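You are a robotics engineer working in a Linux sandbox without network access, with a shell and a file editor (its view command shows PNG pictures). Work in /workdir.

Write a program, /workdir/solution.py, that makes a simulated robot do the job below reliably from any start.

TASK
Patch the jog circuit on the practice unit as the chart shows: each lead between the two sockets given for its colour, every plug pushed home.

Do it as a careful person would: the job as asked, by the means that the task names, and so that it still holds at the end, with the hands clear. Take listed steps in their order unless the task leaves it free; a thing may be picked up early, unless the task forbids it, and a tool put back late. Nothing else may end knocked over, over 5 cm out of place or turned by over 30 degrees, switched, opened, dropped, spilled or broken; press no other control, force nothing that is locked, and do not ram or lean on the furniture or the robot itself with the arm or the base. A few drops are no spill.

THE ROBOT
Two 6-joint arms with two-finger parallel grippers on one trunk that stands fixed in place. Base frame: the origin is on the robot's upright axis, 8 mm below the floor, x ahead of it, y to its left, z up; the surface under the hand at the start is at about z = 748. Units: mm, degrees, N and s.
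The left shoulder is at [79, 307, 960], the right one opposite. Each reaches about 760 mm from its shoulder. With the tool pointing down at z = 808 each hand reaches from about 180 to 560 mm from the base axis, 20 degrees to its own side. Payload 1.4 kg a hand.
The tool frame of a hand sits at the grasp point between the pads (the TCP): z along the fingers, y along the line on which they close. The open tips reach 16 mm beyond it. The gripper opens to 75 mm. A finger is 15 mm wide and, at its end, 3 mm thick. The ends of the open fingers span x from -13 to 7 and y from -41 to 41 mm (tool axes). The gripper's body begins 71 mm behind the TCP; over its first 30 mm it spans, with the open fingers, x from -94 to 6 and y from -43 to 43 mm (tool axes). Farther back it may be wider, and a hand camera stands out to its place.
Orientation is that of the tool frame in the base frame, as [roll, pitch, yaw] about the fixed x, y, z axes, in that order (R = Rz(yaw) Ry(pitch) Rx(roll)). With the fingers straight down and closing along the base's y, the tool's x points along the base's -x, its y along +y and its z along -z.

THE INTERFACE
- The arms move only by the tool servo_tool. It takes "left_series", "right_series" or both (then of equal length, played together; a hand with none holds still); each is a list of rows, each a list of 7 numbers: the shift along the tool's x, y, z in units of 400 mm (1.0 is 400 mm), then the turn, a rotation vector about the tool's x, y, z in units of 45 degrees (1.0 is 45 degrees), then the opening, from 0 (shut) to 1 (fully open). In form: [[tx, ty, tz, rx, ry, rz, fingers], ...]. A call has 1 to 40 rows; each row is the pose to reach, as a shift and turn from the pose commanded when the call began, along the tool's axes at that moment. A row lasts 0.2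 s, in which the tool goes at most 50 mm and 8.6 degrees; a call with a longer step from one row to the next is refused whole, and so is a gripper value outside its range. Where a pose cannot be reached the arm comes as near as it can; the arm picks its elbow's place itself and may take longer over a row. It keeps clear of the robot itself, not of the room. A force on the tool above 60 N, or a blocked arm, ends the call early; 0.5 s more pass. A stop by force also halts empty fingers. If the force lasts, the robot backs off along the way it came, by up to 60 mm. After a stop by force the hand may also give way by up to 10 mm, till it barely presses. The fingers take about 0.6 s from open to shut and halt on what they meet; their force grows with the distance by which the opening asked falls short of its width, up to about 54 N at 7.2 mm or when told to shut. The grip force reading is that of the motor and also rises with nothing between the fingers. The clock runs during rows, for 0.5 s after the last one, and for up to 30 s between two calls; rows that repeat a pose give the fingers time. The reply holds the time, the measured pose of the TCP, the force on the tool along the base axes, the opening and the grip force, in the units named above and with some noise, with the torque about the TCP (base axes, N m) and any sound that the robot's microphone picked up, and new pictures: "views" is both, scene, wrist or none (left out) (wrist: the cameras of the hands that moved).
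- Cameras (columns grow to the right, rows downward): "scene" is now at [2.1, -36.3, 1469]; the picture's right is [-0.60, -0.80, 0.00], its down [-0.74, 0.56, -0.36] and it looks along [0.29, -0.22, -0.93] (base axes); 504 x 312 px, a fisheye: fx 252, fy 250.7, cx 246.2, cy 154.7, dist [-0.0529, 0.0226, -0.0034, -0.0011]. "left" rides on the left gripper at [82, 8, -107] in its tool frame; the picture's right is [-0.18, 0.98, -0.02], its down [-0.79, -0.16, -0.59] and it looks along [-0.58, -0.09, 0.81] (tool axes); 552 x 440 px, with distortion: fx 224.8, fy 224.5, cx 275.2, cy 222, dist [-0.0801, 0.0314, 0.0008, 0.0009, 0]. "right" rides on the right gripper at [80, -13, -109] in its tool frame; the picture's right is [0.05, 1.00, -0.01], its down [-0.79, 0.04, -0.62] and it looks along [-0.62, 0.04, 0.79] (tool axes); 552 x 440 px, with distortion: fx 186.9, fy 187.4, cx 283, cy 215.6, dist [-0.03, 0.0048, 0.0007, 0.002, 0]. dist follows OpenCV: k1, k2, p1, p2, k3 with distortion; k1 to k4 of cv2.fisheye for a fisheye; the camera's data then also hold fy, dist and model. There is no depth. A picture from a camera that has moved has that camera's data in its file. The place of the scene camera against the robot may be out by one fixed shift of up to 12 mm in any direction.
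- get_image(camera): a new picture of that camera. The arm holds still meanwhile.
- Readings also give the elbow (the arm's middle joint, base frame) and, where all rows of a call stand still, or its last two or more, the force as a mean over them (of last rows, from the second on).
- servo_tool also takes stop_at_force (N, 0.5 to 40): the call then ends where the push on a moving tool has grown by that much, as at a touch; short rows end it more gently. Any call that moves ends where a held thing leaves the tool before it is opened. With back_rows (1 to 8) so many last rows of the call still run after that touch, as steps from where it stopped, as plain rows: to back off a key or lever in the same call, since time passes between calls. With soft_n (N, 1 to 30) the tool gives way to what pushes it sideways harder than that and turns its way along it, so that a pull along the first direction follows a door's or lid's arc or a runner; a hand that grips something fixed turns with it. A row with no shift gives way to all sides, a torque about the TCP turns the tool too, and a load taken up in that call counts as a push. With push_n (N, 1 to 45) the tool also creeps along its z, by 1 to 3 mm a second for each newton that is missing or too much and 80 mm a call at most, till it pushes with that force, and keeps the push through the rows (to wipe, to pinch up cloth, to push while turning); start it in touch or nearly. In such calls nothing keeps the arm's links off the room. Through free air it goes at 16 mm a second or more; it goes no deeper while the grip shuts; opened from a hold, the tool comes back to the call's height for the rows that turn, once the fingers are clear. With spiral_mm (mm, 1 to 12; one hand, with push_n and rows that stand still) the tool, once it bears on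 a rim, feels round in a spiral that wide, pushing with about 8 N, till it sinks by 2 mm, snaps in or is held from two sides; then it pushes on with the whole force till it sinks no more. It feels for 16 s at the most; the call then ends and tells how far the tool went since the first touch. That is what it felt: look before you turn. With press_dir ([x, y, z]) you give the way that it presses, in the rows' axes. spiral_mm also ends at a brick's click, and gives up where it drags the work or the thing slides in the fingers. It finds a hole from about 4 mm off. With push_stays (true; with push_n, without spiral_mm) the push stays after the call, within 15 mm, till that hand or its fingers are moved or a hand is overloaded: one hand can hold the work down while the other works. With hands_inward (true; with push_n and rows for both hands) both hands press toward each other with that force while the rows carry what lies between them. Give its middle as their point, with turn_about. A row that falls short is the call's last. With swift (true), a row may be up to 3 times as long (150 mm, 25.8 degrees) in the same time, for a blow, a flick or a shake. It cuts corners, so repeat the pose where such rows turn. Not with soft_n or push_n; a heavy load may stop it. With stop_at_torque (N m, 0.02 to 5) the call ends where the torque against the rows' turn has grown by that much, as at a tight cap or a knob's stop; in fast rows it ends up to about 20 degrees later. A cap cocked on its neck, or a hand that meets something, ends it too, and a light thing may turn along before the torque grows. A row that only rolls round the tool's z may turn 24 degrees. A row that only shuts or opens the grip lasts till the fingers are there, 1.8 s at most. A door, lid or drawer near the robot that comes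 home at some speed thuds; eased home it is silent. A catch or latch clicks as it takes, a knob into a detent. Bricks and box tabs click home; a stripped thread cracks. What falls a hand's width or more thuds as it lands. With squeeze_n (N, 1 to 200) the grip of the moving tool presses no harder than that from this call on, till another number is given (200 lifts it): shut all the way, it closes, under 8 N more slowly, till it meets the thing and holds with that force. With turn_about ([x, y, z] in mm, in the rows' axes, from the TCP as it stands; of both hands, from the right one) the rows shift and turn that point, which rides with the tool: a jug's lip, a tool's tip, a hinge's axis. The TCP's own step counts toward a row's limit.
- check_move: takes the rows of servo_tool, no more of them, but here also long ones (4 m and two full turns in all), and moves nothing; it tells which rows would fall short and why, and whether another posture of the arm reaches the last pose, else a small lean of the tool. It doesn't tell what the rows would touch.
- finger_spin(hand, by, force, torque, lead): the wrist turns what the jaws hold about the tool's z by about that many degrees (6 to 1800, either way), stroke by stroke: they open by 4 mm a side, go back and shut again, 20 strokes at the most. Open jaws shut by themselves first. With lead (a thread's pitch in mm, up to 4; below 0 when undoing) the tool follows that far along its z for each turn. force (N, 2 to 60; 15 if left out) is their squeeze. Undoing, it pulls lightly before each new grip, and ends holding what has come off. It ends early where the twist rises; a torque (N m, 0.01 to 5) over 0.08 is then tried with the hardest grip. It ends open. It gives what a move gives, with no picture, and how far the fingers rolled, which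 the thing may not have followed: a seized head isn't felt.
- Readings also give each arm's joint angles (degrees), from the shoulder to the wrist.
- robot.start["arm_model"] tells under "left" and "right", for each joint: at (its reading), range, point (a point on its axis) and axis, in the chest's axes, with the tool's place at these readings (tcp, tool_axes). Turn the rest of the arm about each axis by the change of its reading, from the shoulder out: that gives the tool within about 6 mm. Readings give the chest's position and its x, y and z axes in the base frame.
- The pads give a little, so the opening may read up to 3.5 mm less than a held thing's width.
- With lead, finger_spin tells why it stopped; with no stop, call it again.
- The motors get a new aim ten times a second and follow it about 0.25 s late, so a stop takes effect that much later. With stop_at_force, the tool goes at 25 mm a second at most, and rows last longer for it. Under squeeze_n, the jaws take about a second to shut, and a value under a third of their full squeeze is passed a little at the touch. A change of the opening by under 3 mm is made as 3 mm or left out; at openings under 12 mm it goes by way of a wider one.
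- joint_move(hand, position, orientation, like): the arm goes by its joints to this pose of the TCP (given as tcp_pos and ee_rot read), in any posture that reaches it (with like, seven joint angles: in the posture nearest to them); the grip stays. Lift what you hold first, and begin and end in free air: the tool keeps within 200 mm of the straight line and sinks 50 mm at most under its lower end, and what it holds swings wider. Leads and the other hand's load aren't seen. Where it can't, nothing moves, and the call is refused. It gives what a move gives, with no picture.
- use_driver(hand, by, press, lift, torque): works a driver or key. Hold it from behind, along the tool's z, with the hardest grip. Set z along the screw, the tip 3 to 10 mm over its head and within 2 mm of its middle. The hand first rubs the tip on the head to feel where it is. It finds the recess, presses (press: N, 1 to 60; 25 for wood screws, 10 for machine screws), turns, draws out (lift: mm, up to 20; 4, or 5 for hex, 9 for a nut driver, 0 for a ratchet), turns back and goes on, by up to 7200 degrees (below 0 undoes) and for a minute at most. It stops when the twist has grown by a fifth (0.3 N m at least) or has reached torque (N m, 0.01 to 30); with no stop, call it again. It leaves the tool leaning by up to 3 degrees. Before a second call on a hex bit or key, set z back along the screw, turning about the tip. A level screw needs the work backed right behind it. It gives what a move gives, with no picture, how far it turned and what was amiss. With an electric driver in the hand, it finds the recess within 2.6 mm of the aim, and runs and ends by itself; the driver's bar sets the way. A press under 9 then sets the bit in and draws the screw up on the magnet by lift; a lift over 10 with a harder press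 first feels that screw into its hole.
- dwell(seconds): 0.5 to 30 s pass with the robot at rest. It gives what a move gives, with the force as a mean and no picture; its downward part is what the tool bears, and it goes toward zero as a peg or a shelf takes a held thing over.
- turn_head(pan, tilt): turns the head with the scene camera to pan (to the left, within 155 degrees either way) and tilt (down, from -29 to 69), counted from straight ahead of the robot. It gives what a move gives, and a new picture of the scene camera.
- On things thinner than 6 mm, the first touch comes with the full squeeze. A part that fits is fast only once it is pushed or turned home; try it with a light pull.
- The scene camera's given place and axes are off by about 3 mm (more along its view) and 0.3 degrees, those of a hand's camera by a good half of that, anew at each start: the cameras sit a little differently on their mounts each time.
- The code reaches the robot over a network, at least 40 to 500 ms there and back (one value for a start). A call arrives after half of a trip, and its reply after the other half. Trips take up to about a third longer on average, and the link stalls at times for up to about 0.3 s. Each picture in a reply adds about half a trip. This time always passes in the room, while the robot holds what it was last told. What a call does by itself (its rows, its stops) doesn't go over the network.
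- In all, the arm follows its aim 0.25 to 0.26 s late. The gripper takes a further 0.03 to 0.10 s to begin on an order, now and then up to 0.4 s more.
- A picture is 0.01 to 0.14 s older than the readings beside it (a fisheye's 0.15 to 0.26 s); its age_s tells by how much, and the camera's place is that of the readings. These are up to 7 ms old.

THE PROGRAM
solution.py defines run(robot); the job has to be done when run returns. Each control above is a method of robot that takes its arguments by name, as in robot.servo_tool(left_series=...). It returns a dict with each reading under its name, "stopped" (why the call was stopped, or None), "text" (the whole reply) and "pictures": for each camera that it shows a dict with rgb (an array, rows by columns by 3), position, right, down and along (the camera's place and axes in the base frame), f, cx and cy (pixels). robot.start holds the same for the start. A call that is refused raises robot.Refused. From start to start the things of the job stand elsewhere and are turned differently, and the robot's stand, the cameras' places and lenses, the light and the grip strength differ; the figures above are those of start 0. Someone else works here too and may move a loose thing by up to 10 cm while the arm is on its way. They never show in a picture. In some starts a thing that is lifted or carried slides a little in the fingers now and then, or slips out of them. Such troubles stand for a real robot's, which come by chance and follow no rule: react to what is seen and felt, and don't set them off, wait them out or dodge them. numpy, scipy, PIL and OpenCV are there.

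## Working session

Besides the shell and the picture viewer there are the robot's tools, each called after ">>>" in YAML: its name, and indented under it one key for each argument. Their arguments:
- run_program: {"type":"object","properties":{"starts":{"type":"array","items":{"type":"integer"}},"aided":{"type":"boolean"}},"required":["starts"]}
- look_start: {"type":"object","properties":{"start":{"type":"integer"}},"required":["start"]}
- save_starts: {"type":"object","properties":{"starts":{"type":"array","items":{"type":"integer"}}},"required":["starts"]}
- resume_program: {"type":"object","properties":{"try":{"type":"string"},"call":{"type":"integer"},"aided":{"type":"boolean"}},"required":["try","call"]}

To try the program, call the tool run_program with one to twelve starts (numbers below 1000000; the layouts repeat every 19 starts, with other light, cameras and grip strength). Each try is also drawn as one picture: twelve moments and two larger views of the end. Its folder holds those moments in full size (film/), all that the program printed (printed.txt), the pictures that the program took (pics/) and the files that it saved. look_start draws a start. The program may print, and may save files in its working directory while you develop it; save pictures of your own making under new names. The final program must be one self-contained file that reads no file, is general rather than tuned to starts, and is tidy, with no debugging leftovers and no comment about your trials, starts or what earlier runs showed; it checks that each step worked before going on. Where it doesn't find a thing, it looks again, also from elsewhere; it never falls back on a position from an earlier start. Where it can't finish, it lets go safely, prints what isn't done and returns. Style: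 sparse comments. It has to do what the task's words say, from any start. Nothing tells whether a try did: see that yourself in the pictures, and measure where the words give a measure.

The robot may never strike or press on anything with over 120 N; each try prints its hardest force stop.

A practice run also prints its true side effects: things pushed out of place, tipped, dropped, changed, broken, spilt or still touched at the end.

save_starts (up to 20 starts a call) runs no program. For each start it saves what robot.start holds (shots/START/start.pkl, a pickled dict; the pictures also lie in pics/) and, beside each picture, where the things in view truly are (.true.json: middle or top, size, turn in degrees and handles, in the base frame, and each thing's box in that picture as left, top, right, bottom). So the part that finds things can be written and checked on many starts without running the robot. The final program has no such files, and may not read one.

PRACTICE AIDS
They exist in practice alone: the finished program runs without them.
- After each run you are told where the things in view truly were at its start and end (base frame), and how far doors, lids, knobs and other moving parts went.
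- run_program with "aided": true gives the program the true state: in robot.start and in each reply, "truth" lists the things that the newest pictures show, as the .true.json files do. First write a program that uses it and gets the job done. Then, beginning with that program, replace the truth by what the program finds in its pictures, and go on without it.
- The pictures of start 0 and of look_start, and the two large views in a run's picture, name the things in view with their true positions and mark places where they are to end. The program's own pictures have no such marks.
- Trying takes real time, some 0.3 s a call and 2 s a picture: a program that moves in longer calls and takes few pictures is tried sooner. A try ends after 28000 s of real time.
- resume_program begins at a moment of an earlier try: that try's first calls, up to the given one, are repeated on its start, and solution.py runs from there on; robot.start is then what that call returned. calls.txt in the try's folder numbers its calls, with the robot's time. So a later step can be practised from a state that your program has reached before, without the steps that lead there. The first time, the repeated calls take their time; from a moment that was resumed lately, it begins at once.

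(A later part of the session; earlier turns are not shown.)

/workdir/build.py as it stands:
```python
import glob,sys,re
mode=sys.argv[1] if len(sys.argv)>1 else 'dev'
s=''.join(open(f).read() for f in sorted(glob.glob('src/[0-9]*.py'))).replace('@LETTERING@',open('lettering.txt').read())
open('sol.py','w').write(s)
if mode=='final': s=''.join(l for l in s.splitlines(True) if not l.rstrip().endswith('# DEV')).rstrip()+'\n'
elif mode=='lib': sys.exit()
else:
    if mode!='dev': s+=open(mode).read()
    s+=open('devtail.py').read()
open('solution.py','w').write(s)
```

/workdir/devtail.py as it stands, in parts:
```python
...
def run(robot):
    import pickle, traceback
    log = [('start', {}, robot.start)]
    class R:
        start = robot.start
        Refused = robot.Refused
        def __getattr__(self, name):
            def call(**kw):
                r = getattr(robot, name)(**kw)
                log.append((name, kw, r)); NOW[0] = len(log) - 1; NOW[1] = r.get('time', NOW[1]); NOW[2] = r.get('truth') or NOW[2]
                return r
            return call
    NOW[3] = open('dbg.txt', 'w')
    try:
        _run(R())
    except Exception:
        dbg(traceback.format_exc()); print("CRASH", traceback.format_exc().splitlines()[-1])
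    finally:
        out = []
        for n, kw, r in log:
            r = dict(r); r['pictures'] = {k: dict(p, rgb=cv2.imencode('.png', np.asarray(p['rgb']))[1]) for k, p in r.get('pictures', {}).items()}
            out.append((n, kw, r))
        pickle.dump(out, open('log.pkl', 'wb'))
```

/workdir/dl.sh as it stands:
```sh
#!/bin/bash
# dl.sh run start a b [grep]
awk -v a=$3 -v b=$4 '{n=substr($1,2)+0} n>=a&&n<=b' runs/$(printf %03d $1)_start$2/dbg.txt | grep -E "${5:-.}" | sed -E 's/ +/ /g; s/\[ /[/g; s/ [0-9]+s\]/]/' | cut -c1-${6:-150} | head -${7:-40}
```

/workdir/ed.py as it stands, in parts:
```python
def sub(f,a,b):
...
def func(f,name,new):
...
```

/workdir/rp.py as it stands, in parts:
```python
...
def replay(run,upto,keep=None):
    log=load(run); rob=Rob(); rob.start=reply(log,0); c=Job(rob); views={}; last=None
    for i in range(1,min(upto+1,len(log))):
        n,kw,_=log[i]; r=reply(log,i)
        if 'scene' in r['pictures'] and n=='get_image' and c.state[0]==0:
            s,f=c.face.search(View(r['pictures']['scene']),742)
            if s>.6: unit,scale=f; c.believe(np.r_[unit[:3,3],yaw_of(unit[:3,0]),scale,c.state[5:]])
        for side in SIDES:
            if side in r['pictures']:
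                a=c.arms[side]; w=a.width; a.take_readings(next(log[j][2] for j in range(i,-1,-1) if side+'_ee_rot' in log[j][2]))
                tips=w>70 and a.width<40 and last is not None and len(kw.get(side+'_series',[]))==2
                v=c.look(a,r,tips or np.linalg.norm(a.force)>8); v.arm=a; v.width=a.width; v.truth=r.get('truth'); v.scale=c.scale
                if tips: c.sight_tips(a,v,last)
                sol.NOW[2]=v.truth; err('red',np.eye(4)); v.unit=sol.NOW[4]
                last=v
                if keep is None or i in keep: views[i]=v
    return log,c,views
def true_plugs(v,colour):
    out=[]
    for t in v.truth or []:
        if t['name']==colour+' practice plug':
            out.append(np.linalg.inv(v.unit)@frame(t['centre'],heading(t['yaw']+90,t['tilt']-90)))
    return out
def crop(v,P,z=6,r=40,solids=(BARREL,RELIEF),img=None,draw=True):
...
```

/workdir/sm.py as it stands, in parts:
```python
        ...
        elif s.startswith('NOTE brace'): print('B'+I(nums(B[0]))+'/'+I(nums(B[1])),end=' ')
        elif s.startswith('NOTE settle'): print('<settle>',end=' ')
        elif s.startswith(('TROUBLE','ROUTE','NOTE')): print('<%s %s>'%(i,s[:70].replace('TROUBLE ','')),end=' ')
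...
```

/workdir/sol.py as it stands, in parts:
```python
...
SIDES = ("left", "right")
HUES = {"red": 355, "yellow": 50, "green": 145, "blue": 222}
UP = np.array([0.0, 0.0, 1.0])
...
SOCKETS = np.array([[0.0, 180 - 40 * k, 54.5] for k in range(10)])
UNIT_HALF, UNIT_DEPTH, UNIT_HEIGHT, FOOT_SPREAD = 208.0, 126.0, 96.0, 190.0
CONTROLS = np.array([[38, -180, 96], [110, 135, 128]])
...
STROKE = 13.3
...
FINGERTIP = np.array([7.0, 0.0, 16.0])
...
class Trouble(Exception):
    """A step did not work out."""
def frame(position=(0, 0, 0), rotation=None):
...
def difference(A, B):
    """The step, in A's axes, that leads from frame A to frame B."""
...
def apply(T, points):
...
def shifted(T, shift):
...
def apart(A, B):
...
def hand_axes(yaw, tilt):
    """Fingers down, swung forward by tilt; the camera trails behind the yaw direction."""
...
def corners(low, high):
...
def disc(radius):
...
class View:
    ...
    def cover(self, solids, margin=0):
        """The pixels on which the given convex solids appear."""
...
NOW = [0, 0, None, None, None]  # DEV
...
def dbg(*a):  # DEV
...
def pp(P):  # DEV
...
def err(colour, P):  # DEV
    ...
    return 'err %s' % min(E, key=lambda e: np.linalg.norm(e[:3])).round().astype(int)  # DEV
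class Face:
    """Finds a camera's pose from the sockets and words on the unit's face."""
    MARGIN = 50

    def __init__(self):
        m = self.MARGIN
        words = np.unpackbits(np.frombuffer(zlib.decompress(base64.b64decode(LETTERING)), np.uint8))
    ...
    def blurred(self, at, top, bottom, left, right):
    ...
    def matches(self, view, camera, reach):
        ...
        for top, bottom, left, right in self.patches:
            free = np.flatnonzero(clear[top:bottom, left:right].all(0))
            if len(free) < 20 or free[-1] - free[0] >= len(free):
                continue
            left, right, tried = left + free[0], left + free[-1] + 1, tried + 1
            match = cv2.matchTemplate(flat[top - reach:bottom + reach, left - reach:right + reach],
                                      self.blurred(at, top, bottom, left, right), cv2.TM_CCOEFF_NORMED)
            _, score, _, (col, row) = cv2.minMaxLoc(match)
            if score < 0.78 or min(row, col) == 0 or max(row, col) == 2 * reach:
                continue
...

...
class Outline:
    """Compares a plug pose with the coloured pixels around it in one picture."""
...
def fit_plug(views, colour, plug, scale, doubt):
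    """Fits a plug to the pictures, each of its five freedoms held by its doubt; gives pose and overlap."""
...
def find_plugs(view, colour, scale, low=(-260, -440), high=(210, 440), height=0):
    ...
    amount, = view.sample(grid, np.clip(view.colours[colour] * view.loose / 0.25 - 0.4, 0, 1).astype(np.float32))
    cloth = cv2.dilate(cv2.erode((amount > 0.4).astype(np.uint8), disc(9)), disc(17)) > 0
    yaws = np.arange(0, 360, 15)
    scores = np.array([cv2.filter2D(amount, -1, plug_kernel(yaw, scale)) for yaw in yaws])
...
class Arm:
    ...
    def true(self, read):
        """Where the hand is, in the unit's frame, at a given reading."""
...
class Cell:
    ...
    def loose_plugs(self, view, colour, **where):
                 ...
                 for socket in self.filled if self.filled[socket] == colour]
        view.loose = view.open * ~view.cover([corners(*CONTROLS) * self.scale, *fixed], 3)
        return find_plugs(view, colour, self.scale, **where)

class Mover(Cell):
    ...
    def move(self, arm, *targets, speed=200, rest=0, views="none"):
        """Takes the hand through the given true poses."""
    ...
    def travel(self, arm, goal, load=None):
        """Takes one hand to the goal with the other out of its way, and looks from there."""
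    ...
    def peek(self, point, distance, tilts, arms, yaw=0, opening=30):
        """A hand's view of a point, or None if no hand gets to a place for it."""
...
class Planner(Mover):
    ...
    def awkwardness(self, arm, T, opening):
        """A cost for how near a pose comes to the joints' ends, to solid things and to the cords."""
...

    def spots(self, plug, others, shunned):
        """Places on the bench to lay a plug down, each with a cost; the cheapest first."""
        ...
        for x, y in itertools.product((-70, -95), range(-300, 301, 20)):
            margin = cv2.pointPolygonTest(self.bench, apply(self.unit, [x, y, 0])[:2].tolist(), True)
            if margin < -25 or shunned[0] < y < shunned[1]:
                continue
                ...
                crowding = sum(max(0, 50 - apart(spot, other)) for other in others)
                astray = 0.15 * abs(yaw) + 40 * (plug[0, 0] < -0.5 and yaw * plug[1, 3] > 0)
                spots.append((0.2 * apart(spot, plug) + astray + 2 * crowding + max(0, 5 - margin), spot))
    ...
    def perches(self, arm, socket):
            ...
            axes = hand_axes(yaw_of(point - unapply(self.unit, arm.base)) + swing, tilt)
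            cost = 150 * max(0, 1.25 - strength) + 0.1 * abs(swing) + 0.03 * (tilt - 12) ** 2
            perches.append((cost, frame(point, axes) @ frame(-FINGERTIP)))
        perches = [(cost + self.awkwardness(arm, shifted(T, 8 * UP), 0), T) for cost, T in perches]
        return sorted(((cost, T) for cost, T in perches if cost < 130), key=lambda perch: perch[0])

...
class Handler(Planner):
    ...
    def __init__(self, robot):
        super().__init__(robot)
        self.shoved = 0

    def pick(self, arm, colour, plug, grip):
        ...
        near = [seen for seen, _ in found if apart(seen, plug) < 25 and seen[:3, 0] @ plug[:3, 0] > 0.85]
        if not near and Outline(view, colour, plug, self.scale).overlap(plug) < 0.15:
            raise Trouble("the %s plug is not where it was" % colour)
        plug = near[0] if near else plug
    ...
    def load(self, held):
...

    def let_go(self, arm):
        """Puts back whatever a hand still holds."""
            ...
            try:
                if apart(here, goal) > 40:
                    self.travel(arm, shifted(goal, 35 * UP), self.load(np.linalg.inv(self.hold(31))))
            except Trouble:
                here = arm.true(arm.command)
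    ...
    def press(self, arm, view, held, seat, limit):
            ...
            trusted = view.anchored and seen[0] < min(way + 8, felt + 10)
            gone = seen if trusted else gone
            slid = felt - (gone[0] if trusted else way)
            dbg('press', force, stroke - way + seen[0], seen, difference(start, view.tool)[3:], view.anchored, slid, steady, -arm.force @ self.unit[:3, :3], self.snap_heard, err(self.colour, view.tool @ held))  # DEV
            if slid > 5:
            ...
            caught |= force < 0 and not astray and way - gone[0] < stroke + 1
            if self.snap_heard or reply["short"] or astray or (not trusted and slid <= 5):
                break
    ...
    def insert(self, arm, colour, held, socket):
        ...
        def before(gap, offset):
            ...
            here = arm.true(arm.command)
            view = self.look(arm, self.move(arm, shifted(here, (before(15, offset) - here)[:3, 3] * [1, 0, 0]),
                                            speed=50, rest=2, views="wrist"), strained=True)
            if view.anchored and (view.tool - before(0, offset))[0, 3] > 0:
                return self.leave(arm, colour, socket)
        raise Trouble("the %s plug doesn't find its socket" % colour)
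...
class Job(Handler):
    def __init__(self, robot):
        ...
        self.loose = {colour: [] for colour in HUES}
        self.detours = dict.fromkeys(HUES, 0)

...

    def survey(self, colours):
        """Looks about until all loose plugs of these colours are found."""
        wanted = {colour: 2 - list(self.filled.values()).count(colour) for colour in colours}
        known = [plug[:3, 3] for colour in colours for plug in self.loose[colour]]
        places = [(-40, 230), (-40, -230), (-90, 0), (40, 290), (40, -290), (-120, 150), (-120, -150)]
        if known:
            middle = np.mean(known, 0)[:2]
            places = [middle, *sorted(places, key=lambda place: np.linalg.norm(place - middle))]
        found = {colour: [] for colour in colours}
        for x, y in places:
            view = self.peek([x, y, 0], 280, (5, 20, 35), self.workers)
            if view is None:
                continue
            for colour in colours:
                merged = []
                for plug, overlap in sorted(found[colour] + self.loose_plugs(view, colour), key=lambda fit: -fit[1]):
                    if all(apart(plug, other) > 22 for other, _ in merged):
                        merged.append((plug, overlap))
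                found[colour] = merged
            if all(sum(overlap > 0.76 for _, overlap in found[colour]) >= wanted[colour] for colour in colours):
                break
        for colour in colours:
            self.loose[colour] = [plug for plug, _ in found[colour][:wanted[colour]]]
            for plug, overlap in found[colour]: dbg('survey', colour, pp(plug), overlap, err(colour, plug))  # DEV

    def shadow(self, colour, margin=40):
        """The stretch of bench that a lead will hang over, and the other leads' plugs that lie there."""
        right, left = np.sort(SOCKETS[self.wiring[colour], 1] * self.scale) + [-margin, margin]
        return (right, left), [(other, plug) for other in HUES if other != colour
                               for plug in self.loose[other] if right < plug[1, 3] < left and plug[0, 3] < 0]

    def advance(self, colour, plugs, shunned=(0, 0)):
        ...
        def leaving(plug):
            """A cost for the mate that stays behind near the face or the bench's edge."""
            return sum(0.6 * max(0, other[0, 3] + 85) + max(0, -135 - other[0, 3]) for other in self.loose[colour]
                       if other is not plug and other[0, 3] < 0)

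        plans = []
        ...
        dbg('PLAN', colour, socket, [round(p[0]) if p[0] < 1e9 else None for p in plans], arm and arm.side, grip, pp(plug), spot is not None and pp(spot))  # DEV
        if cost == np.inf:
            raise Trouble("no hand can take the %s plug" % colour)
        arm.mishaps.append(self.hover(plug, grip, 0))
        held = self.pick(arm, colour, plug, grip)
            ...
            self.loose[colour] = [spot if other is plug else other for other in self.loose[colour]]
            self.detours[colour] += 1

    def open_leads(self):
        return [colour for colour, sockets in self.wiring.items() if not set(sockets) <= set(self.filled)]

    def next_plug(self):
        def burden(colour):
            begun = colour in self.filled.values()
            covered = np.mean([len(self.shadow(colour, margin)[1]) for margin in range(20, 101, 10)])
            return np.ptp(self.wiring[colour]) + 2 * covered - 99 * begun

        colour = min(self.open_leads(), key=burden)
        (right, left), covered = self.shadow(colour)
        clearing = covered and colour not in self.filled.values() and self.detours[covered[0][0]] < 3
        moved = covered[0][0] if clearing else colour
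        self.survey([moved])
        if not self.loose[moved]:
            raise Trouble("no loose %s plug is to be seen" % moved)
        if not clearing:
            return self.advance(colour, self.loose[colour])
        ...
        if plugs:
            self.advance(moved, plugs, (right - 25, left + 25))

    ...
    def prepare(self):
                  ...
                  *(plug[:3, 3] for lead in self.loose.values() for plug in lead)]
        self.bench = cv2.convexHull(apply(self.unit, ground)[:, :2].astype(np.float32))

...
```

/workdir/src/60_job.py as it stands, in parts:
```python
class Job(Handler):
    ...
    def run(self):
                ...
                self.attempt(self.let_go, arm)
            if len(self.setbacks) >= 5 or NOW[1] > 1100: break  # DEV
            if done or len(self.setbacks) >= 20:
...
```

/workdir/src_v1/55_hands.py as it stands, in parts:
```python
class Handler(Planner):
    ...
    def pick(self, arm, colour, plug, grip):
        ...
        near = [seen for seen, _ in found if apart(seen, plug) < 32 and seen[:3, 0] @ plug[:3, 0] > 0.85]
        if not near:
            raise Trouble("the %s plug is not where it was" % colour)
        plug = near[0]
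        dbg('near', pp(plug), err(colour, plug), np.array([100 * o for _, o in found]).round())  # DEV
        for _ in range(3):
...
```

View /workdir/v/m.png

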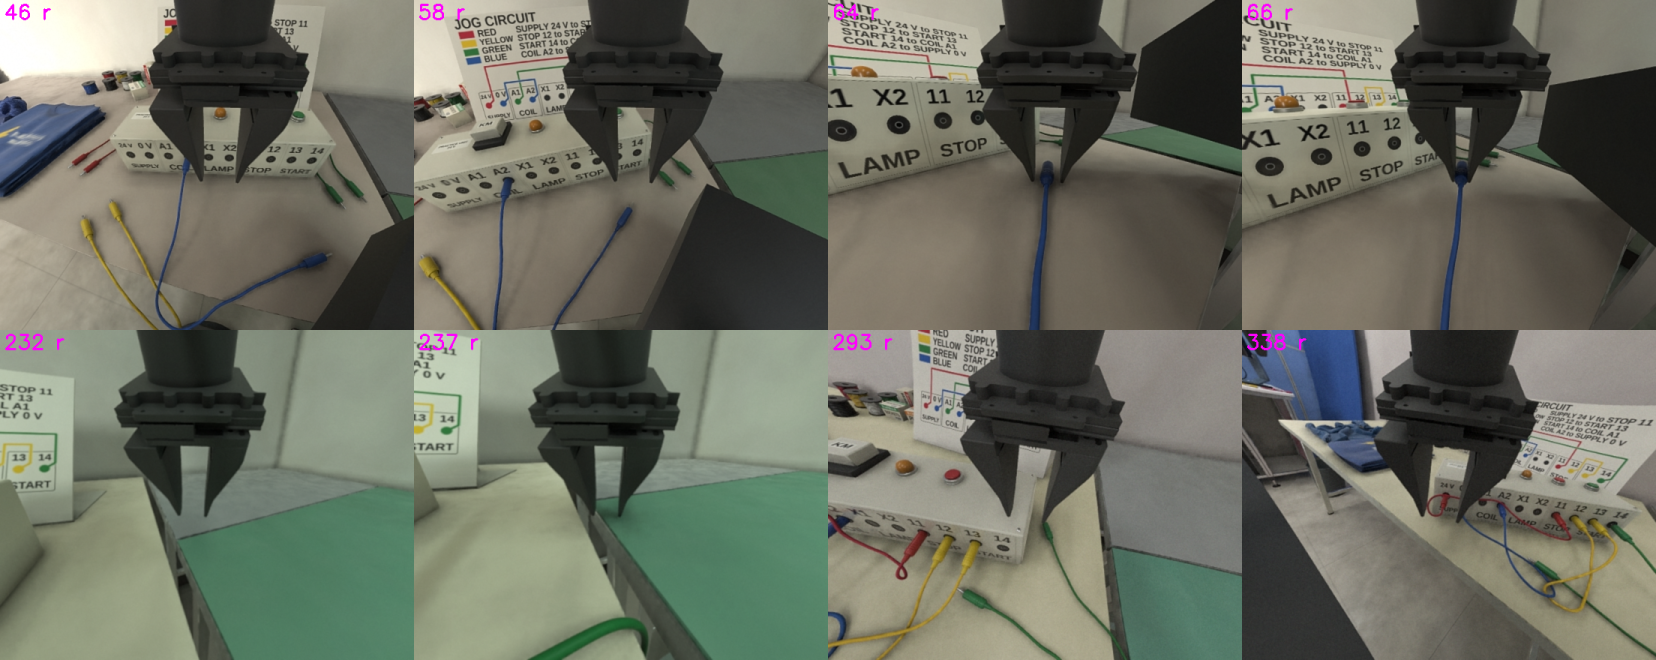

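```bash
cd /workdir && cat > p4.py <<'E'
from ed import *
sub('20','''class Face:
''','''def masked_match(image, weight, template):
    """Normalised correlation of a template with the weighted part of an image, for every shift."""
    image, template = image - image.mean(), template - template.mean()
    ones = np.ones_like(template)
    n, f, ff, t, tt, ft = (cv2.matchTemplate(weight * a, b, cv2.TM_CCORR).astype(float) for a, b in (
        (1, ones), (image, ones), (image ** 2, ones), (1, template), (1, template ** 2), (image, template)))
    return (ft * n - f * t) / np.sqrt(np.maximum(ff * n - f * f, n * n + 1) * np.maximum(tt * n - t * t, 1))


class Face:
''')
sub('20','''            free = np.flatnonzero(clear[top:bottom, left:right].all(0))
            if len(free) < 20 or free[-1] - free[0] >= len(free):
                continue
            left, right, tried = left + free[0], left + free[-1] + 1, tried + 1
            match = cv2.matchTemplate(flat[top - reach:bottom + reach, left - reach:right + reach],
                                      self.blurred(at, top, bottom, left, right), cv2.TM_CCOEFF_NORMED)
''','''            shown, ink = clear[top:bottom, left:right], 1 - self.image[top:bottom, left:right]
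            if shown.mean() < 0.5 or (shown * ink).sum() < max(0.5 * ink.sum(), 25):
                continue
            tried += 1
            around = np.s_[top - reach:bottom + reach, left - reach:right + reach]
            match = masked_match(flat[around], clear[around].astype(np.float32),
                                 self.blurred(at, top, bottom, left, right))
''')
sub('25','''    cloth = cv2.dilate(cv2.erode((amount > 0.4).astype(np.uint8), disc(9)), disc(17)) > 0
''','''    blobs, _ = ndimage.label(cv2.morphologyEx((amount > 0.3).astype(np.uint8), cv2.MORPH_OPEN, disc(3)))
    cloth = cv2.dilate(((np.bincount(blobs.ravel())[blobs] > 650) & (blobs > 0)).astype(np.uint8), disc(5)) > 0
''')
sub('40','''        view.loose = view.open * ~view.cover([corners(*CONTROLS) * self.scale, *fixed], 3)
''','''        body = [corners([6, y, 6], [UNIT_DEPTH, y + 50, UNIT_HEIGHT - 4]) * self.scale for y in range(-200, 200, 50)]
        view.loose = view.open * ~view.cover([corners(*CONTROLS) * self.scale, *body, *fixed], 3)
''')
func('55','judge','''
    def standing_out(self, view, socket, colour, sure=0.65):
        """How far a plug stands out of its socket, or None if none shows there."""
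        seat = self.seat(socket)
        plug, overlap = fit_plug([view], colour, seat, self.scale, [8, 0.5, 0.1, 2, 0.5])
        if sure < 0.7: dbg('seated', socket, difference(seat, plug), overlap, view.anchored, err(colour, seat))  # DEV
        gap = (seat - plug)[0, 3]
        shown = view.anchored and Outline(view, colour, plug, self.scale, 2).visible > 0.6
        return gap if shown and overlap > sure and -6 < gap < STROKE + 3 else None

    def judge(self, view, socket):
        """Notes whether a plug is home: flush, and either heard to snap or pressed hard to no further effect."""
        gap = self.standing_out(view, socket, self.filled[socket])
        if gap is not None:
            self.unseated.add(socket)
            if gap < (2.5 if socket in self.snapped else 0.3 if self.presses[socket] > 3 else -np.inf):
                self.unseated.remove(socket)
        return gap
''')
sub('55','''            if view.anchored and (view.tool - before(0, offset))[0, 3] > 0:
''','''            if (view.tool - before(5, offset))[0, 3] > 0:
''')
sub('55','''(before(15, offset) - here)''','''(before(18, offset) - here)''')
sub('55','''            gone = seen if trusted else gone
            slid = felt - (gone[0] if trusted else way)
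''','''            gone = seen if trusted else np.r_[min(felt, way + 2), seen[1:] / 2]
            slid = felt - gone[0]
''')
sub('55',' or astray or (not trusted and slid <= 5):',' or astray:')
sub('55','''            try:
                if apart(here, goal) > 40:
''','''            try:
                if apart(here, goal) > 40 and not self.drawn_clear(arm):
                    goal = here
                elif apart(here, goal) > 40:
''')
sub('55','''    def let_go(self''','''    def drawn_clear(self, arm):
        """Backs a hand off the face; tells whether it came, as it doesn't with a plug that is caught."""
        here = arm.true(arm.read)
        if here[0, 3] < -50 or abs(here[1, 3]) > UNIT_HALF or here[2, 3] > UNIT_HEIGHT:
            return True
        self.move(arm, shifted(here, [-22, 0, 0]), speed=40, rest=2)
        return arm.true(arm.read)[0, 3] < here[0, 3] - 11

    def rake(self, socket, reach):
        """Sweeps shut fingers along the bench through a plug's cord, which hauls in its loose end."""
        side, y = np.sign(reach), SOCKETS[socket, 1] * self.scale
        track = np.linspace([-105, y + 25 * side, 0], [-105, y + reach, 0], int(abs(reach) / 45) + 1)
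        options = []
        for arm, x, yaw, tilt in itertools.product(self.workers, (-80, -100), range(-180, 180, 30), (0, 14, 28)):
            poses = [frame(point, hand_axes(yaw, tilt)) @ frame(-FINGERTIP) for point in ([x, y - 22 * side, 0], *track)]
            cost = tilt * (0.8 + 0.6 * side * np.sin(np.radians(yaw))) - x / 2
            for T in (*poses[::-2], poses[0], shifted(poses[0], 75 * UP)):
                cost += self.awkwardness(arm, T, 0) / 2 if cost < np.inf else 0
            options.append((cost, arm, poses))
        cost, arm, poses = min(options, key=lambda option: option[0])
        dbg('PLAN', self.filled[socket], socket, [0], arm.side, ('rake', round(reach), round(min(cost, 999))), pp(poses[0] @ frame(FINGERTIP, np.diag([-1, 1, -1]))), False)  # DEV
        if cost == np.inf and abs(reach) > 100:
            return self.rake(socket, 0.85 * reach)
        if cost == np.inf:
            raise Trouble("the %s cord is out of reach" % self.filled[socket])
        arm.opening = 0
        self.travel(arm, shifted(poses[0], 75 * UP))
        for T in poses:
            self.move(arm, shifted(T, -3 * UP), speed=60, rest=1)
            lag = apply(arm.true(arm.read), FINGERTIP) - apply(T, FINGERTIP)
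            dbg('NOTE lag', lag.round())  # DEV
            if np.linalg.norm(lag * [1, 1, 4]) > 32:
                arm.mishaps.append(poses[0])
                break
        arm.opening = 15
        return self.move(arm, shifted(T, lag - [0, 15 * side, 0]), shifted(T, lag + [0, -15 * side, 80]), speed=80)

    def let_go(self''')
sub('50','''            cost = 150 * max(0, 1.25 - strength) +''','''            cost = 150 * max(0, 1.25 - strength) + 999 * (strength < 0.5) +''')
sub('50','for cost, T in perches]\n        return sorted(((cost, T) for cost, T in perches if cost < 130)','for cost, T in perches if cost < 999]\n        return sorted(((cost, T) for cost, T in perches if cost < 240)')
sub('50','''            margin = cv2.pointPolygonTest(self.bench, apply(self.unit, [x, y, 0])[:2].tolist(), True)
''','''            margin = self.inland([x, y, 0])
''')
sub('50','astray = 0.15 * abs(yaw) + 40','astray = 0.3 * max(0, -self.inland(apply(spot, [-130, 0, 0]))) + 40')
sub('50','''    def spots(self''','''    def inland(self, point):
        """How far a point lies within the part of the bench that things were seen to lie on."""
        return cv2.pointPolygonTest(self.bench, apply(self.unit, point)[:2].tolist(), True)

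    def spots(self''')
func('60','survey','''
    def survey(self, colours):
        """Looks about until all plugs of these colours are accounted for."""
        known = [plug[:3, 3] for colour in colours for plug in self.loose[colour]]
        places = [(-40, 230), (-40, -230), (-90, 0), (40, 290), (40, -290), (-120, 150), (-120, -150)]
        if known:
            middle = np.mean(known, 0)[:2]
            places = [middle, *sorted(places, key=lambda place: np.linalg.norm(place - middle))]
        found, wanted = {colour: [] for colour in colours}, dict.fromkeys(colours, 2)
        for x, y in places:
            view = self.peek([x, y, 0], 280, (5, 20, 35), self.workers)
            for colour in colours if view else []:
                for socket in set(self.wiring[colour]) - set(self.filled):
                    if self.standing_out(view, socket, colour, 0.76) is not None:
                        self.filled[socket], self.presses[socket] = colour, 1
                        self.unseated.add(socket)
                        dbg('NOTE census', socket)  # DEV
                        if self.bench is None: self.snapped.add(socket); self.judge(view, socket)  # DEV
                merged = []
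                for plug, overlap in sorted(found[colour] + self.loose_plugs(view, colour), key=lambda fit: -fit[1]):
                    if all(apart(plug, other) > 22 for other, _ in merged):
                        merged.append((plug, overlap))
                found[colour], wanted[colour] = merged, 2 - list(self.filled.values()).count(colour)
            if all(sum(overlap > 0.76 for _, overlap in found[colour]) >= wanted[colour] for colour in colours):
                break
        for colour in colours:
            real = [plug for plug, overlap in found[colour]
                    if overlap > 0.76 or all(apart(plug, phantom) > 40 for phantom in self.phantoms)]
            self.loose[colour] = real[:wanted[colour]]
            for plug, overlap in found[colour]: dbg('survey', colour, pp(plug), overlap, err(colour, plug))  # DEV
''')
sub('55','''        self.shoved = 0
''','''        self.shoved, self.phantoms = 0, []
''')
sub('55','''        if not near and Outline(view, colour, plug, self.scale).overlap(plug) < 0.15:
''','''        if not near:
            self.phantoms.append(plug)
        if not near and Outline(view, colour, plug, self.scale).overlap(plug) < 0.15:
''')
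sub('60','''            return sum(0.6 * max(0, other[0, 3] + 85) + max(0, -135 - other[0, 3]) for other in self.loose[colour]
                       if other is not plug and other[0, 3] < 0)
''','''            return sum(0.8 * max(0, abs(mate[1, 3]) - 220) if mate[0, 0] < -0.6 or mate[0, 3] > 0 else
                       0.6 * max(0, mate[0, 3] + 75) + max(0, -110 - mate[0, 3])
                       for mate in self.loose[colour] if mate is not plug and not self.detours[colour])
''')
sub('60','''        if cost == np.inf:
            raise Trouble("no hand can take the %s plug" % colour)
''','''        if cost > 230 + 100 * self.hauls[colour] and len(free) == 1 and plug[0, 3] < 0:
            return self.haul(colour, plug)
        if cost == np.inf:
            return self.haul(colour, plug)
''')
sub('60','''            self.detours[colour] += 1
''','''            self.detours[colour] += 1
        return None

    def haul(self, colour, plug=None):
        """Draws a lead's second plug by the cord from where it can't be taken or isn't seen."""
        seated = [socket for socket in self.wiring[colour] if socket in self.filled]
        if not seated or self.hauls[colour] > 7:
            raise Trouble("no %s plug is to be had" % colour)
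        y = SOCKETS[seated[0], 1] * self.scale
        if plug is None:
            reaches = (180, 300, 350, -70) if seated[0] in (0, 9) else (310, 350, -70)
            reach = -np.sign(y) * reaches[self.hauls[colour] % len(reaches)]
        else:
            reach = np.sign(y - plug[1, 3]) * (80 + 40 * self.hauls[colour])
        self.hauls[colour] += 1
        self.rake(seated[0], reach)
        self.loose[colour] = [frame([-105, y + reach / 2 - 130 * np.sign(reach) * (abs(reach) < 250), 0])]
''')
sub('60','self.detours = dict.fromkeys(HUES, 0)','self.detours, self.hauls = dict.fromkeys(HUES, 0), dict.fromkeys(HUES, 0)')
sub('60','''            raise Trouble("no loose %s plug is to be seen" % moved)
''','''            return self.haul(moved)
''')
sub('60','def shadow(self, colour, margin=40):','def shadow(self, colour, margin=20):')
sub('60','(right - 25, left + 25)','(right - 45, left + 45)')
E
python3 p4.py; python3 build.py dev; cat > t23.py <<'E'
from rp import *
import sol
run=sys.argv[1]; a,b=map(int,sys.argv[2].split('-'))
R={}
loc=Face.locate
def locate(self,v,*a):
    o=loc(self,v,*a)
    if o: v.lock=self.last
    return o
Face.locate=locate
log=load(run)
import rp
full=rp.load
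def part(r):
    L=full(r); return [(n,k,dict(x,pictures={}) if 22<i<a else x) for i,(n,k,x) in enumerate(L)]
rp.load=part
log,c,V=replay(run,b,range(a,b+1))
for i,v in V.items():
    if len(sys.argv)>3:
        sol.NOW[2]=v.truth
        f=c.loose_plugs(v,sys.argv[3]) if v.pose[2,3]>130 else []
        if f: print(i,[(pp(p)[[0,1,3]].round().tolist(),round(o,2)) for p,o in f])
    else: print(i,'%d/%d %.2f'%v.lock if hasattr(v,'lock') else '-',end=' | ')
E
python3 t23.py 16/3 278-310; echo; python3 t23.py 16/0 180-290 green
```

```text
278 16/16 0.04 | 279 14/14 0.04 | 280 15/15 0.09 | 281 13/13 0.05 | 282 14/14 0.08 | 283 14/14 0.06 | 285 15/15 0.09 | 287 - | 292 24/24 0.06 | 293 16/16 0.13 | 294 8/9 0.06 | 295 10/10 0.10 | 299 11/11 0.07 | 301 10/11 0.07 | 302 16/16 0.04 | 303 16/16 0.09 | 304 16/16 0.10 | 305 15/15 0.10 | 306 15/15 0.10 | 307 15/15 0.08 | 308 14/14 0.11 | 310 13/13 0.11 | 
181 [([75.0, -310.0, 152.0], np.float64(0.81)), ([98.0, -266.0, 153.0], np.float64(0.8))]
182 [([74.0, -310.0, 153.0], np.float64(0.87)), ([97.0, -266.0, 152.0], np.float64(0.86))]
192 [([74.0, -310.0, 153.0], np.float64(0.86)), ([123.0, -276.0, 153.0], np.float64(0.73))]
193 [([-72.0, -210.0, 78.0], np.float64(0.71))]
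198 [([-69.0, -180.0, 92.0], np.float64(0.91))]
199 [([-69.0, -179.0, 92.0], np.float64(0.89))]
200 [([-69.0, -179.0, 92.0], np.float64(0.89))]
201 [([-68.0, -179.0, 91.0], np.float64(0.84))]
202 [([-69.0, -182.0, 92.0], np.float64(0.8))]
203 [([-69.0, -185.0, 93.0], np.float64(0.64)), ([44.0, -371.0, -6.0], np.float64(0.62))]
206 [([-69.0, -179.0, 92.0], np.float64(0.88))]
224 [([-5.0, -136.0, -0.0], np.float64(0.83))]
225 [([-5.0, -152.0, -0.0], np.float64(0.8))]
226 [([13.0, -163.0, 0.0], np.float64(0.82))]
228 [([24.0, -216.0, -1.0], np.float64(0.81))]
229 [([34.0, -255.0, -1.0], np.float64(0.82)), ([38.0, -376.0, -28.0], np.float64(0.7))]
242 [([42.0, -233.0, -0.0], np.float64(0.78))]
243 [([-5.0, -134.0, -0.0], np.float64(0.82))]
244 [([-5.0, -153.0, -0.0], np.float64(0.81))]
245 [([12.0, -163.0, 0.0], np.float64(0.81))]
247 [([24.0, -216.0, -1.0], np.float64(0.8))]
248 [([34.0, -255.0, -1.0], np.float64(0.8)), ([45.0, -371.0, -13.0], np.float64(0.68))]
262 [([41.0, -233.0, -0.0], np.float64(0.78))]
263 [([-7.0, -135.0, -0.0], np.float64(0.81))]
264 [([-6.0, -152.0, -0.0], np.float64(0.8))]
265 [([12.0, -163.0, 0.0], np.float64(0.8))]
267 [([26.0, -217.0, -0.0], np.float64(0.8))]
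268 [([35.0, -255.0, -1.0], np.float64(0.8)), ([43.0, -372.0, -13.0], np.float64(0.66))]
280 [([40.0, -233.0, -1.0], np.float64(0.8))]
281 [([20.0, -129.0, 2.0], np.float64(0.86)), ([23.0, -373.0, 180.0], np.float64(0.73))]
282 [([12.0, -163.0, -0.0], np.float64(0.8))]
283 [([-6.0, -152.0, -0.0], np.float64(0.8))]
285 [([25.0, -217.0, -1.0], np.float64(0.81))]
286 [([34.0, -255.0, -1.0], np.float64(0.81)), ([45.0, -371.0, -12.0], np.float64(0.68))]
```

```bash
cd /workdir && cat > p5.py <<'E'
from ed import *
sub('60','''            real = [plug for plug, overlap in found[colour]
                    if overlap > 0.76 or all(apart(plug, phantom) > 40 for phantom in self.phantoms)]
            self.loose[colour] = real[:wanted[colour]]
''','''            real = [plug for plug, overlap in found[colour] if overlap > 0.76 or self.plausible(plug)]
            self.loose[colour] = real[:wanted[colour]]
''')
sub('60','''    def shadow(self''','''    def plausible(self, plug):
        on_bench = self.bench is None or self.inland(plug[:3, 3]) > -45
        return on_bench and all(apart(plug, phantom) > 30 for phantom in self.phantoms)

    def shadow(self''')
sub('60','''        self.bench = cv2.convexHull(''','''        if self.filled: ground += [[-110, 230, 0], [-100, -210, 0], [60, -300, 0], [60, 300, 0]]  # DEV
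        self.bench = cv2.convexHull(''')
E
python3 p5.py; python3 build.py dev; sed -n '224,226p' runs/016_start0/calls.txt | cut -c1-100; head -2 runs/016_start0/calls.txt | cut -c1-100; ./dl.sh 16 0 215 226 seated 60;  ./dl.sh 16 13 115 135 seated 60
```

```text
224 521.8 s servo_tool
225 525.9 s servo_tool
226 529.3 s servo_tool
1 2.3 s servo_tool
2 5.2 s servo_tool
[223] seated 9 [1.8 0.4 -0. -0. 0.3 0. ] 0.9 True err [-2 -1
[125] seated 7 [1.8 0.1 -0. -0. 0.1 0.2] 0.91 True err [-1 0
```

>>> resume_program:
  try: "016_start0"
  call: 224
  aided: true

```text
start 0: the program ran to its end; ended at 522 s after 0 calls; force stops 0; side effects: none; picture: runs/017_start0/film.png
truly, at the start (base frame, mm): red practice lead middle [665.0, 104.0, 750.0]; red practice plug middle [533.0, 101.0, 754.0], turned 80.0 degrees; red practice plug middle [541.0, 150.0, 754.0], turned 80.0 degrees; yellow practice lead middle [369.0, -19.0, 750.0]; yellow practice plug middle [364.0, 114.0, 754.0], turned -9.0 degrees; yellow practice plug middle [413.0, 106.0, 754.0], turned -9.0 degrees; green practice lead middle [639.0, -490.0, 750.0]; green practice plug middle [537.0, -404.0, 754.0], turned -119.0 degrees; green practice plug middle [513.0, -447.0, 754.0], turned -119.0 degrees; blue practice lead middle [370.0, -211.0, 750.0]; blue practice plug middle [362.0, -344.0, 754.0], turned 8.0 degrees; blue practice plug middle [412.0, -337.0, 754.0], turned 8.0 degrees; practice stop button middle [533.0, -222.0, 852.0], slid to -0.0 (shut 0.0, open 3.0); practice start button middle [531.0, -301.0, 852.0], slid to -0.0 (shut 0.0, open 3.0); practice unit middle [520.0, -143.0, 810.0], turned -92.0 degrees; folded blue work t-shirt middle [560.0,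 385.0, 776.0], turned -91.0 degrees
truly, at the end (base frame, mm): red practice lead middle [351.0, -79.0, 781.0]; red practice plug middle [445.0, -200.0, 802.0], turned -92.0 degrees; red practice plug middle [452.0, 37.0, 802.0], turned -91.0 degrees; yellow practice lead middle [326.0, -238.0, 769.0]; yellow practice plug middle [443.0, -279.0, 802.0], turned -92.0 degrees; yellow practice plug middle [444.0, -239.0, 802.0], turned -92.0 degrees; green practice lead middle [384.0, -440.0, 712.0]; green practice plug middle [442.0, -318.0, 802.0], turned 88.0 degrees; green practice plug middle [384.0, -480.0, 517.0], turned -86.0 degrees; blue practice lead middle [360.0, -88.0, 782.0]; practice start button middle [531.0, -301.0, 852.0], slid to -0.0 (shut 0.0, open 3.0); practice stop button middle [533.0, -222.0, 852.0], slid to -0.0 (shut 0.0, open 3.0); practice unit middle [520.0, -143.0, 810.0], turned -92.0 degrees; folded blue work t-shirt middle [560.0, 385.0, 776.0], turned -91.0 degrees; red coil middle [152.0, -747.0, 774.0], turned 126.0 degrees; folded blue work t-shirt middle [567.0, 376.0, 757.0], turned -94.0 degrees
truly, parts that move: practice stop button slides from 0 (shut) to 3 (open) mm: -0 at the start, -0 to -0 on the way, -0 at the end; practice start button slides from 0 (shut) to 3 (open) mm: -0 at the start, -0 to -0 on the way, -0 at the end
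CRASH KeyError: 'left'
```

>>> resume_program:
  try: "016_start13"
  call: 126
  aided: true

```text
start 13: the program ran to its end; ended at 308 s after 0 calls; force stops 0; side effects: none; picture: runs/018_start13/film.png
truly, at the start (base frame, mm): red practice lead middle [493.0, 229.0, 745.0]; red practice plug middle [357.0, 230.0, 749.0], turned 67.0 degrees; red practice plug middle [376.0, 276.0, 749.0], turned 67.0 degrees; yellow practice lead middle [282.0, 18.0, 746.0]; yellow practice plug middle [306.0, 150.0, 749.0], turned -21.0 degrees; yellow practice plug middle [353.0, 132.0, 749.0], turned -21.0 degrees; green practice lead middle [645.0, -309.0, 745.0]; green practice plug middle [515.0, -281.0, 749.0], turned -91.0 degrees; green practice plug middle [514.0, -331.0, 749.0], turned -91.0 degrees; blue practice lead middle [323.0, -74.0, 745.0]; blue practice plug middle [360.0, -202.0, 749.0], turned 27.0 degrees; blue practice plug middle [404.0, -179.0, 749.0], turned 27.0 degrees; practice stop button middle [561.0, -95.0, 849.0], slid to -0.0 (shut 0.0, open 3.0); practice start button middle [574.0, -175.0, 849.0], slid to -0.0 (shut 0.0, open 3.0); practice unit middle [533.0, -18.0, 806.0], turned -81.0 degrees; folded blue work t-shirt middle [430.0, 497.0, 771.0], turned -83.0 degrees
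truly, at the end (base frame, mm): red practice lead middle [493.0, 229.0, 745.0]; red practice plug middle [357.0, 230.0, 749.0], turned 67.0 degrees; red practice plug middle [376.0, 276.0, 749.0], turned 67.0 degrees; yellow practice lead middle [312.0, -150.0, 695.0]; yellow practice plug middle [279.0, -149.0, 488.0], turned 17.0 degrees; yellow practice plug middle [476.0, -129.0, 798.0], turned -81.0 degrees; green practice lead middle [645.0, -309.0, 745.0]; green practice plug middle [515.0, -281.0, 749.0], turned -91.0 degrees; green practice plug middle [514.0, -331.0, 749.0], turned -91.0 degrees; blue practice lead middle [327.0, 68.0, 771.0]; blue practice plug middle [451.0, 30.0, 798.0], turned 98.0 degrees; blue practice plug middle [438.0, 110.0, 798.0], turned 99.0 degrees; folded blue work t-shirt middle [430.0, 497.0, 771.0], turned -83.0 degrees; folded blue work t-shirt middle [439.0, 490.0, 752.0], turned -85.0 degrees; practice unit middle [533.0, -18.0, 806.0], turned -81.0 degrees; practice stop button middle [562.0, -95.0, 849.0], slid to -0.0 (shut 0.0, open 3.0)
truly, parts that move: practice stop button slides from 0 (shut) to 3 (open) mm: -0 at the start, -0 to -0 on the way, -0 at the end; practice start button slides from 0 (shut) to 3 (open) mm: -0 at the start, -0 to -0 on the way, -0 at the end
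CRASH KeyError: 'left'
```

```bash
cd /workdir && python3 - <<'E'
s=open('devtail.py').read()
s=s.replace("""    log = [('start', {}, robot.start)]
""","""    for side in SIDES:
        if side not in robot.start['pictures']: robot.start['pictures'][side] = robot.get_image(camera=side)['pictures'][side]
    log = [('start', {}, robot.start)]
    states, step = {}, Job.step
    def stepping(self):
        if not states and 'STATE' in globals():
            d = pickle.loads(base64.b64decode(STATE))
            for k, a in d.pop('arms').items(): self.arms[k].__dict__.update(a)
            d['workers'] = [self.arms[k] for k in d['workers']]
            self.__dict__.update(d)
        d = {k: v for k, v in self.__dict__.items() if k not in ('robot', 'face')}
        states[NOW[0]] = pickle.dumps(dict(d, arms={k: a.__dict__ for k, a in self.arms.items()}, workers=[a.side for a in self.workers]))
        if 'STEPS' in globals() and len(states) > STEPS: return True
        return step(self)
    Job.step = stepping
""")
s=s.replace("        out = []\n","        out = []; Job.step = step; pickle.dump(states, open('states.pkl', 'wb'))\n")
open('devtail.py','w').write(s)
s=open('build.py').read()
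s=s.replace("    if mode!='dev': s+=open(mode).read()\n","""    if '/' in mode:
        import pickle,base64
        run,st=mode.split('/'); S=pickle.load(open(f'runs/{int(run):03d}_start{st}/states.pkl','rb')); k=max(k for k in S if k<=int(sys.argv[2])); print('resume at',k)
        s+='\\nSTATE = %r\\n'%base64.b64encode(S[k])+('STEPS = %s\\n'%sys.argv[3] if len(sys.argv)>3 else '')
    elif mode!='dev': s+=open(mode).read()
""")
open('build.py','w').write(s)
E
sed -i 's/if len(self.setbacks) >= 5 or NOW\[1\] > 1100: break/if len(self.setbacks) >= 6 or NOW[0] > 520: break/' src/60_job.py; python3 build.py dev
```

```text
(no output)
```

>>> resume_program:
  try: "016_start0"
  call: 224
  aided: true

```text
start 0: the program ran to its end; ended at 1293 s after 234 calls; force stops 0; side effects: none; picture: runs/019_start0/film.png
truly, at the start (base frame, mm): red practice lead middle [665.0, 104.0, 750.0]; red practice plug middle [533.0, 101.0, 754.0], turned 80.0 degrees; red practice plug middle [541.0, 150.0, 754.0], turned 80.0 degrees; yellow practice lead middle [369.0, -19.0, 750.0]; yellow practice plug middle [364.0, 114.0, 754.0], turned -9.0 degrees; yellow practice plug middle [413.0, 106.0, 754.0], turned -9.0 degrees; green practice lead middle [639.0, -490.0, 750.0]; green practice plug middle [537.0, -404.0, 754.0], turned -119.0 degrees; green practice plug middle [513.0, -447.0, 754.0], turned -119.0 degrees; blue practice lead middle [370.0, -211.0, 750.0]; blue practice plug middle [362.0, -344.0, 754.0], turned 8.0 degrees; blue practice plug middle [412.0, -337.0, 754.0], turned 8.0 degrees; practice stop button middle [533.0, -222.0, 852.0], slid to -0.0 (shut 0.0, open 3.0); practice start button middle [531.0, -301.0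, 852.0], slid to -0.0 (shut 0.0, open 3.0); practice unit middle [520.0, -143.0, 810.0], turned -92.0 degrees; folded blue work t-shirt middle [560.0, 385.0, 776.0], turned -91.0 degrees
truly, at the end (base frame, mm): red practice lead middle [375.0, -56.0, 777.0]; red practice plug middle [445.0, -199.0, 802.0], turned -94.0 degrees; red practice plug middle [452.0, 37.0, 802.0], turned -92.0 degrees; yellow practice lead middle [346.0, -201.0, 772.0]; yellow practice plug middle [443.0, -279.0, 802.0], turned -92.0 degrees; yellow practice plug middle [444.0, -239.0, 802.0], turned -92.0 degrees; green practice lead middle [390.0, -441.0, 710.0]; green practice plug middle [442.0, -318.0, 802.0], turned 88.0 degrees; green practice plug middle [389.0, -481.0, 514.0], turned -92.0 degrees; blue practice lead middle [358.0, -11.0, 779.0]; blue practice plug middle [451.0, -2.0, 802.0], turned -92.0 degrees; blue practice plug middle [449.0, -81.0, 802.0], turned 88.0 degrees; red coil middle [152.0, -747.0, 774.0], turned 126.0 degrees; practice start button middle [531.0, -301.0, 852.0], slid to -0.0 (shut 0.0, open 3.0); folded blue work t-shirt middle [560.0, 385.0, 776.0], turned -91.0 degrees; folded blue work t-shirt middle [567.0, 376.0, 757.0], turned -94.0 degrees
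truly, parts that move: practice stop button slides from 0 (shut) to 3 (open) mm: -0 at the start, -0 to -0 on the way, -0 at the end; practice start button slides from 0 (shut) to 3 (open) mm: -0 at the start, -0 to -0 on the way, -0 at the end
[0, 1, 3, 6, 7, 8, 9] 6
Not done: the green lead. Last trouble: no green plug is to be had.
```

```bash
cd /workdir && sed -i "s/        elif s.startswith('NOTE settle')/        elif s.startswith('NOTE lag'): print('l'+I(nums(B[0])),end=' ')\n        elif s.startswith('NOTE settle')/" sm.py; python3 sm.py 19 | head -7 | cut -c1-250; python3 - <<'E'
from lg import *
log=load('19/0'); print([i for i in range(20,75) if log[i][2]['pictures']])
E
```

```text
== 019_start0<29 NOTE census 0> seat-0.1 <29 NOTE census 6> seat0.2 <29 NOTE census 7> seat0.5 <29 NOTE census 1> seat0.4 <29 NOTE census 3> seat0.3 <31 NOTE census 8> seat0.3 <31 NOTE census 9> seat1.9 
44 g9 R('rake',180,65) @-80,-200,-90 l-2,0,1 l17,-42,-2 
57 g2 R(31,0,0,0) @44,-371,-13 d-1:-23,-8 d-1:-18,-6 d-0:1,-1 <72 the green plug is not in the fingers> 
84 g9 R('rake',300,92) @-80,-200,-60 l-2,0,1 l16,-22,2 l11,-29,1 l5,-32,1 
98 g9 R('rake',350,88) @-100,-200,90 l-2,-1,1 l0,-16,3 l-4,-15,3 l-4,-15,3 l0,-14,2 l-7,-16,2 l-7,-16,2 l-7,-13,2 l-6,-10,2 
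117 g9 R('rake',-70,59) @-100,-156,-90 l-3,0,1 l-1,15,3 l-5,16,3 
[20, 21, 23, 24, 25, 26, 27, 28, 29, 31, 32, 33, 34, 35, 36, 37, 38, 39, 40, 41, 42, 43, 44, 46, 50, 51, 52, 53, 54, 55, 56, 57, 58, 59, 63, 64, 67, 68, 71]
```

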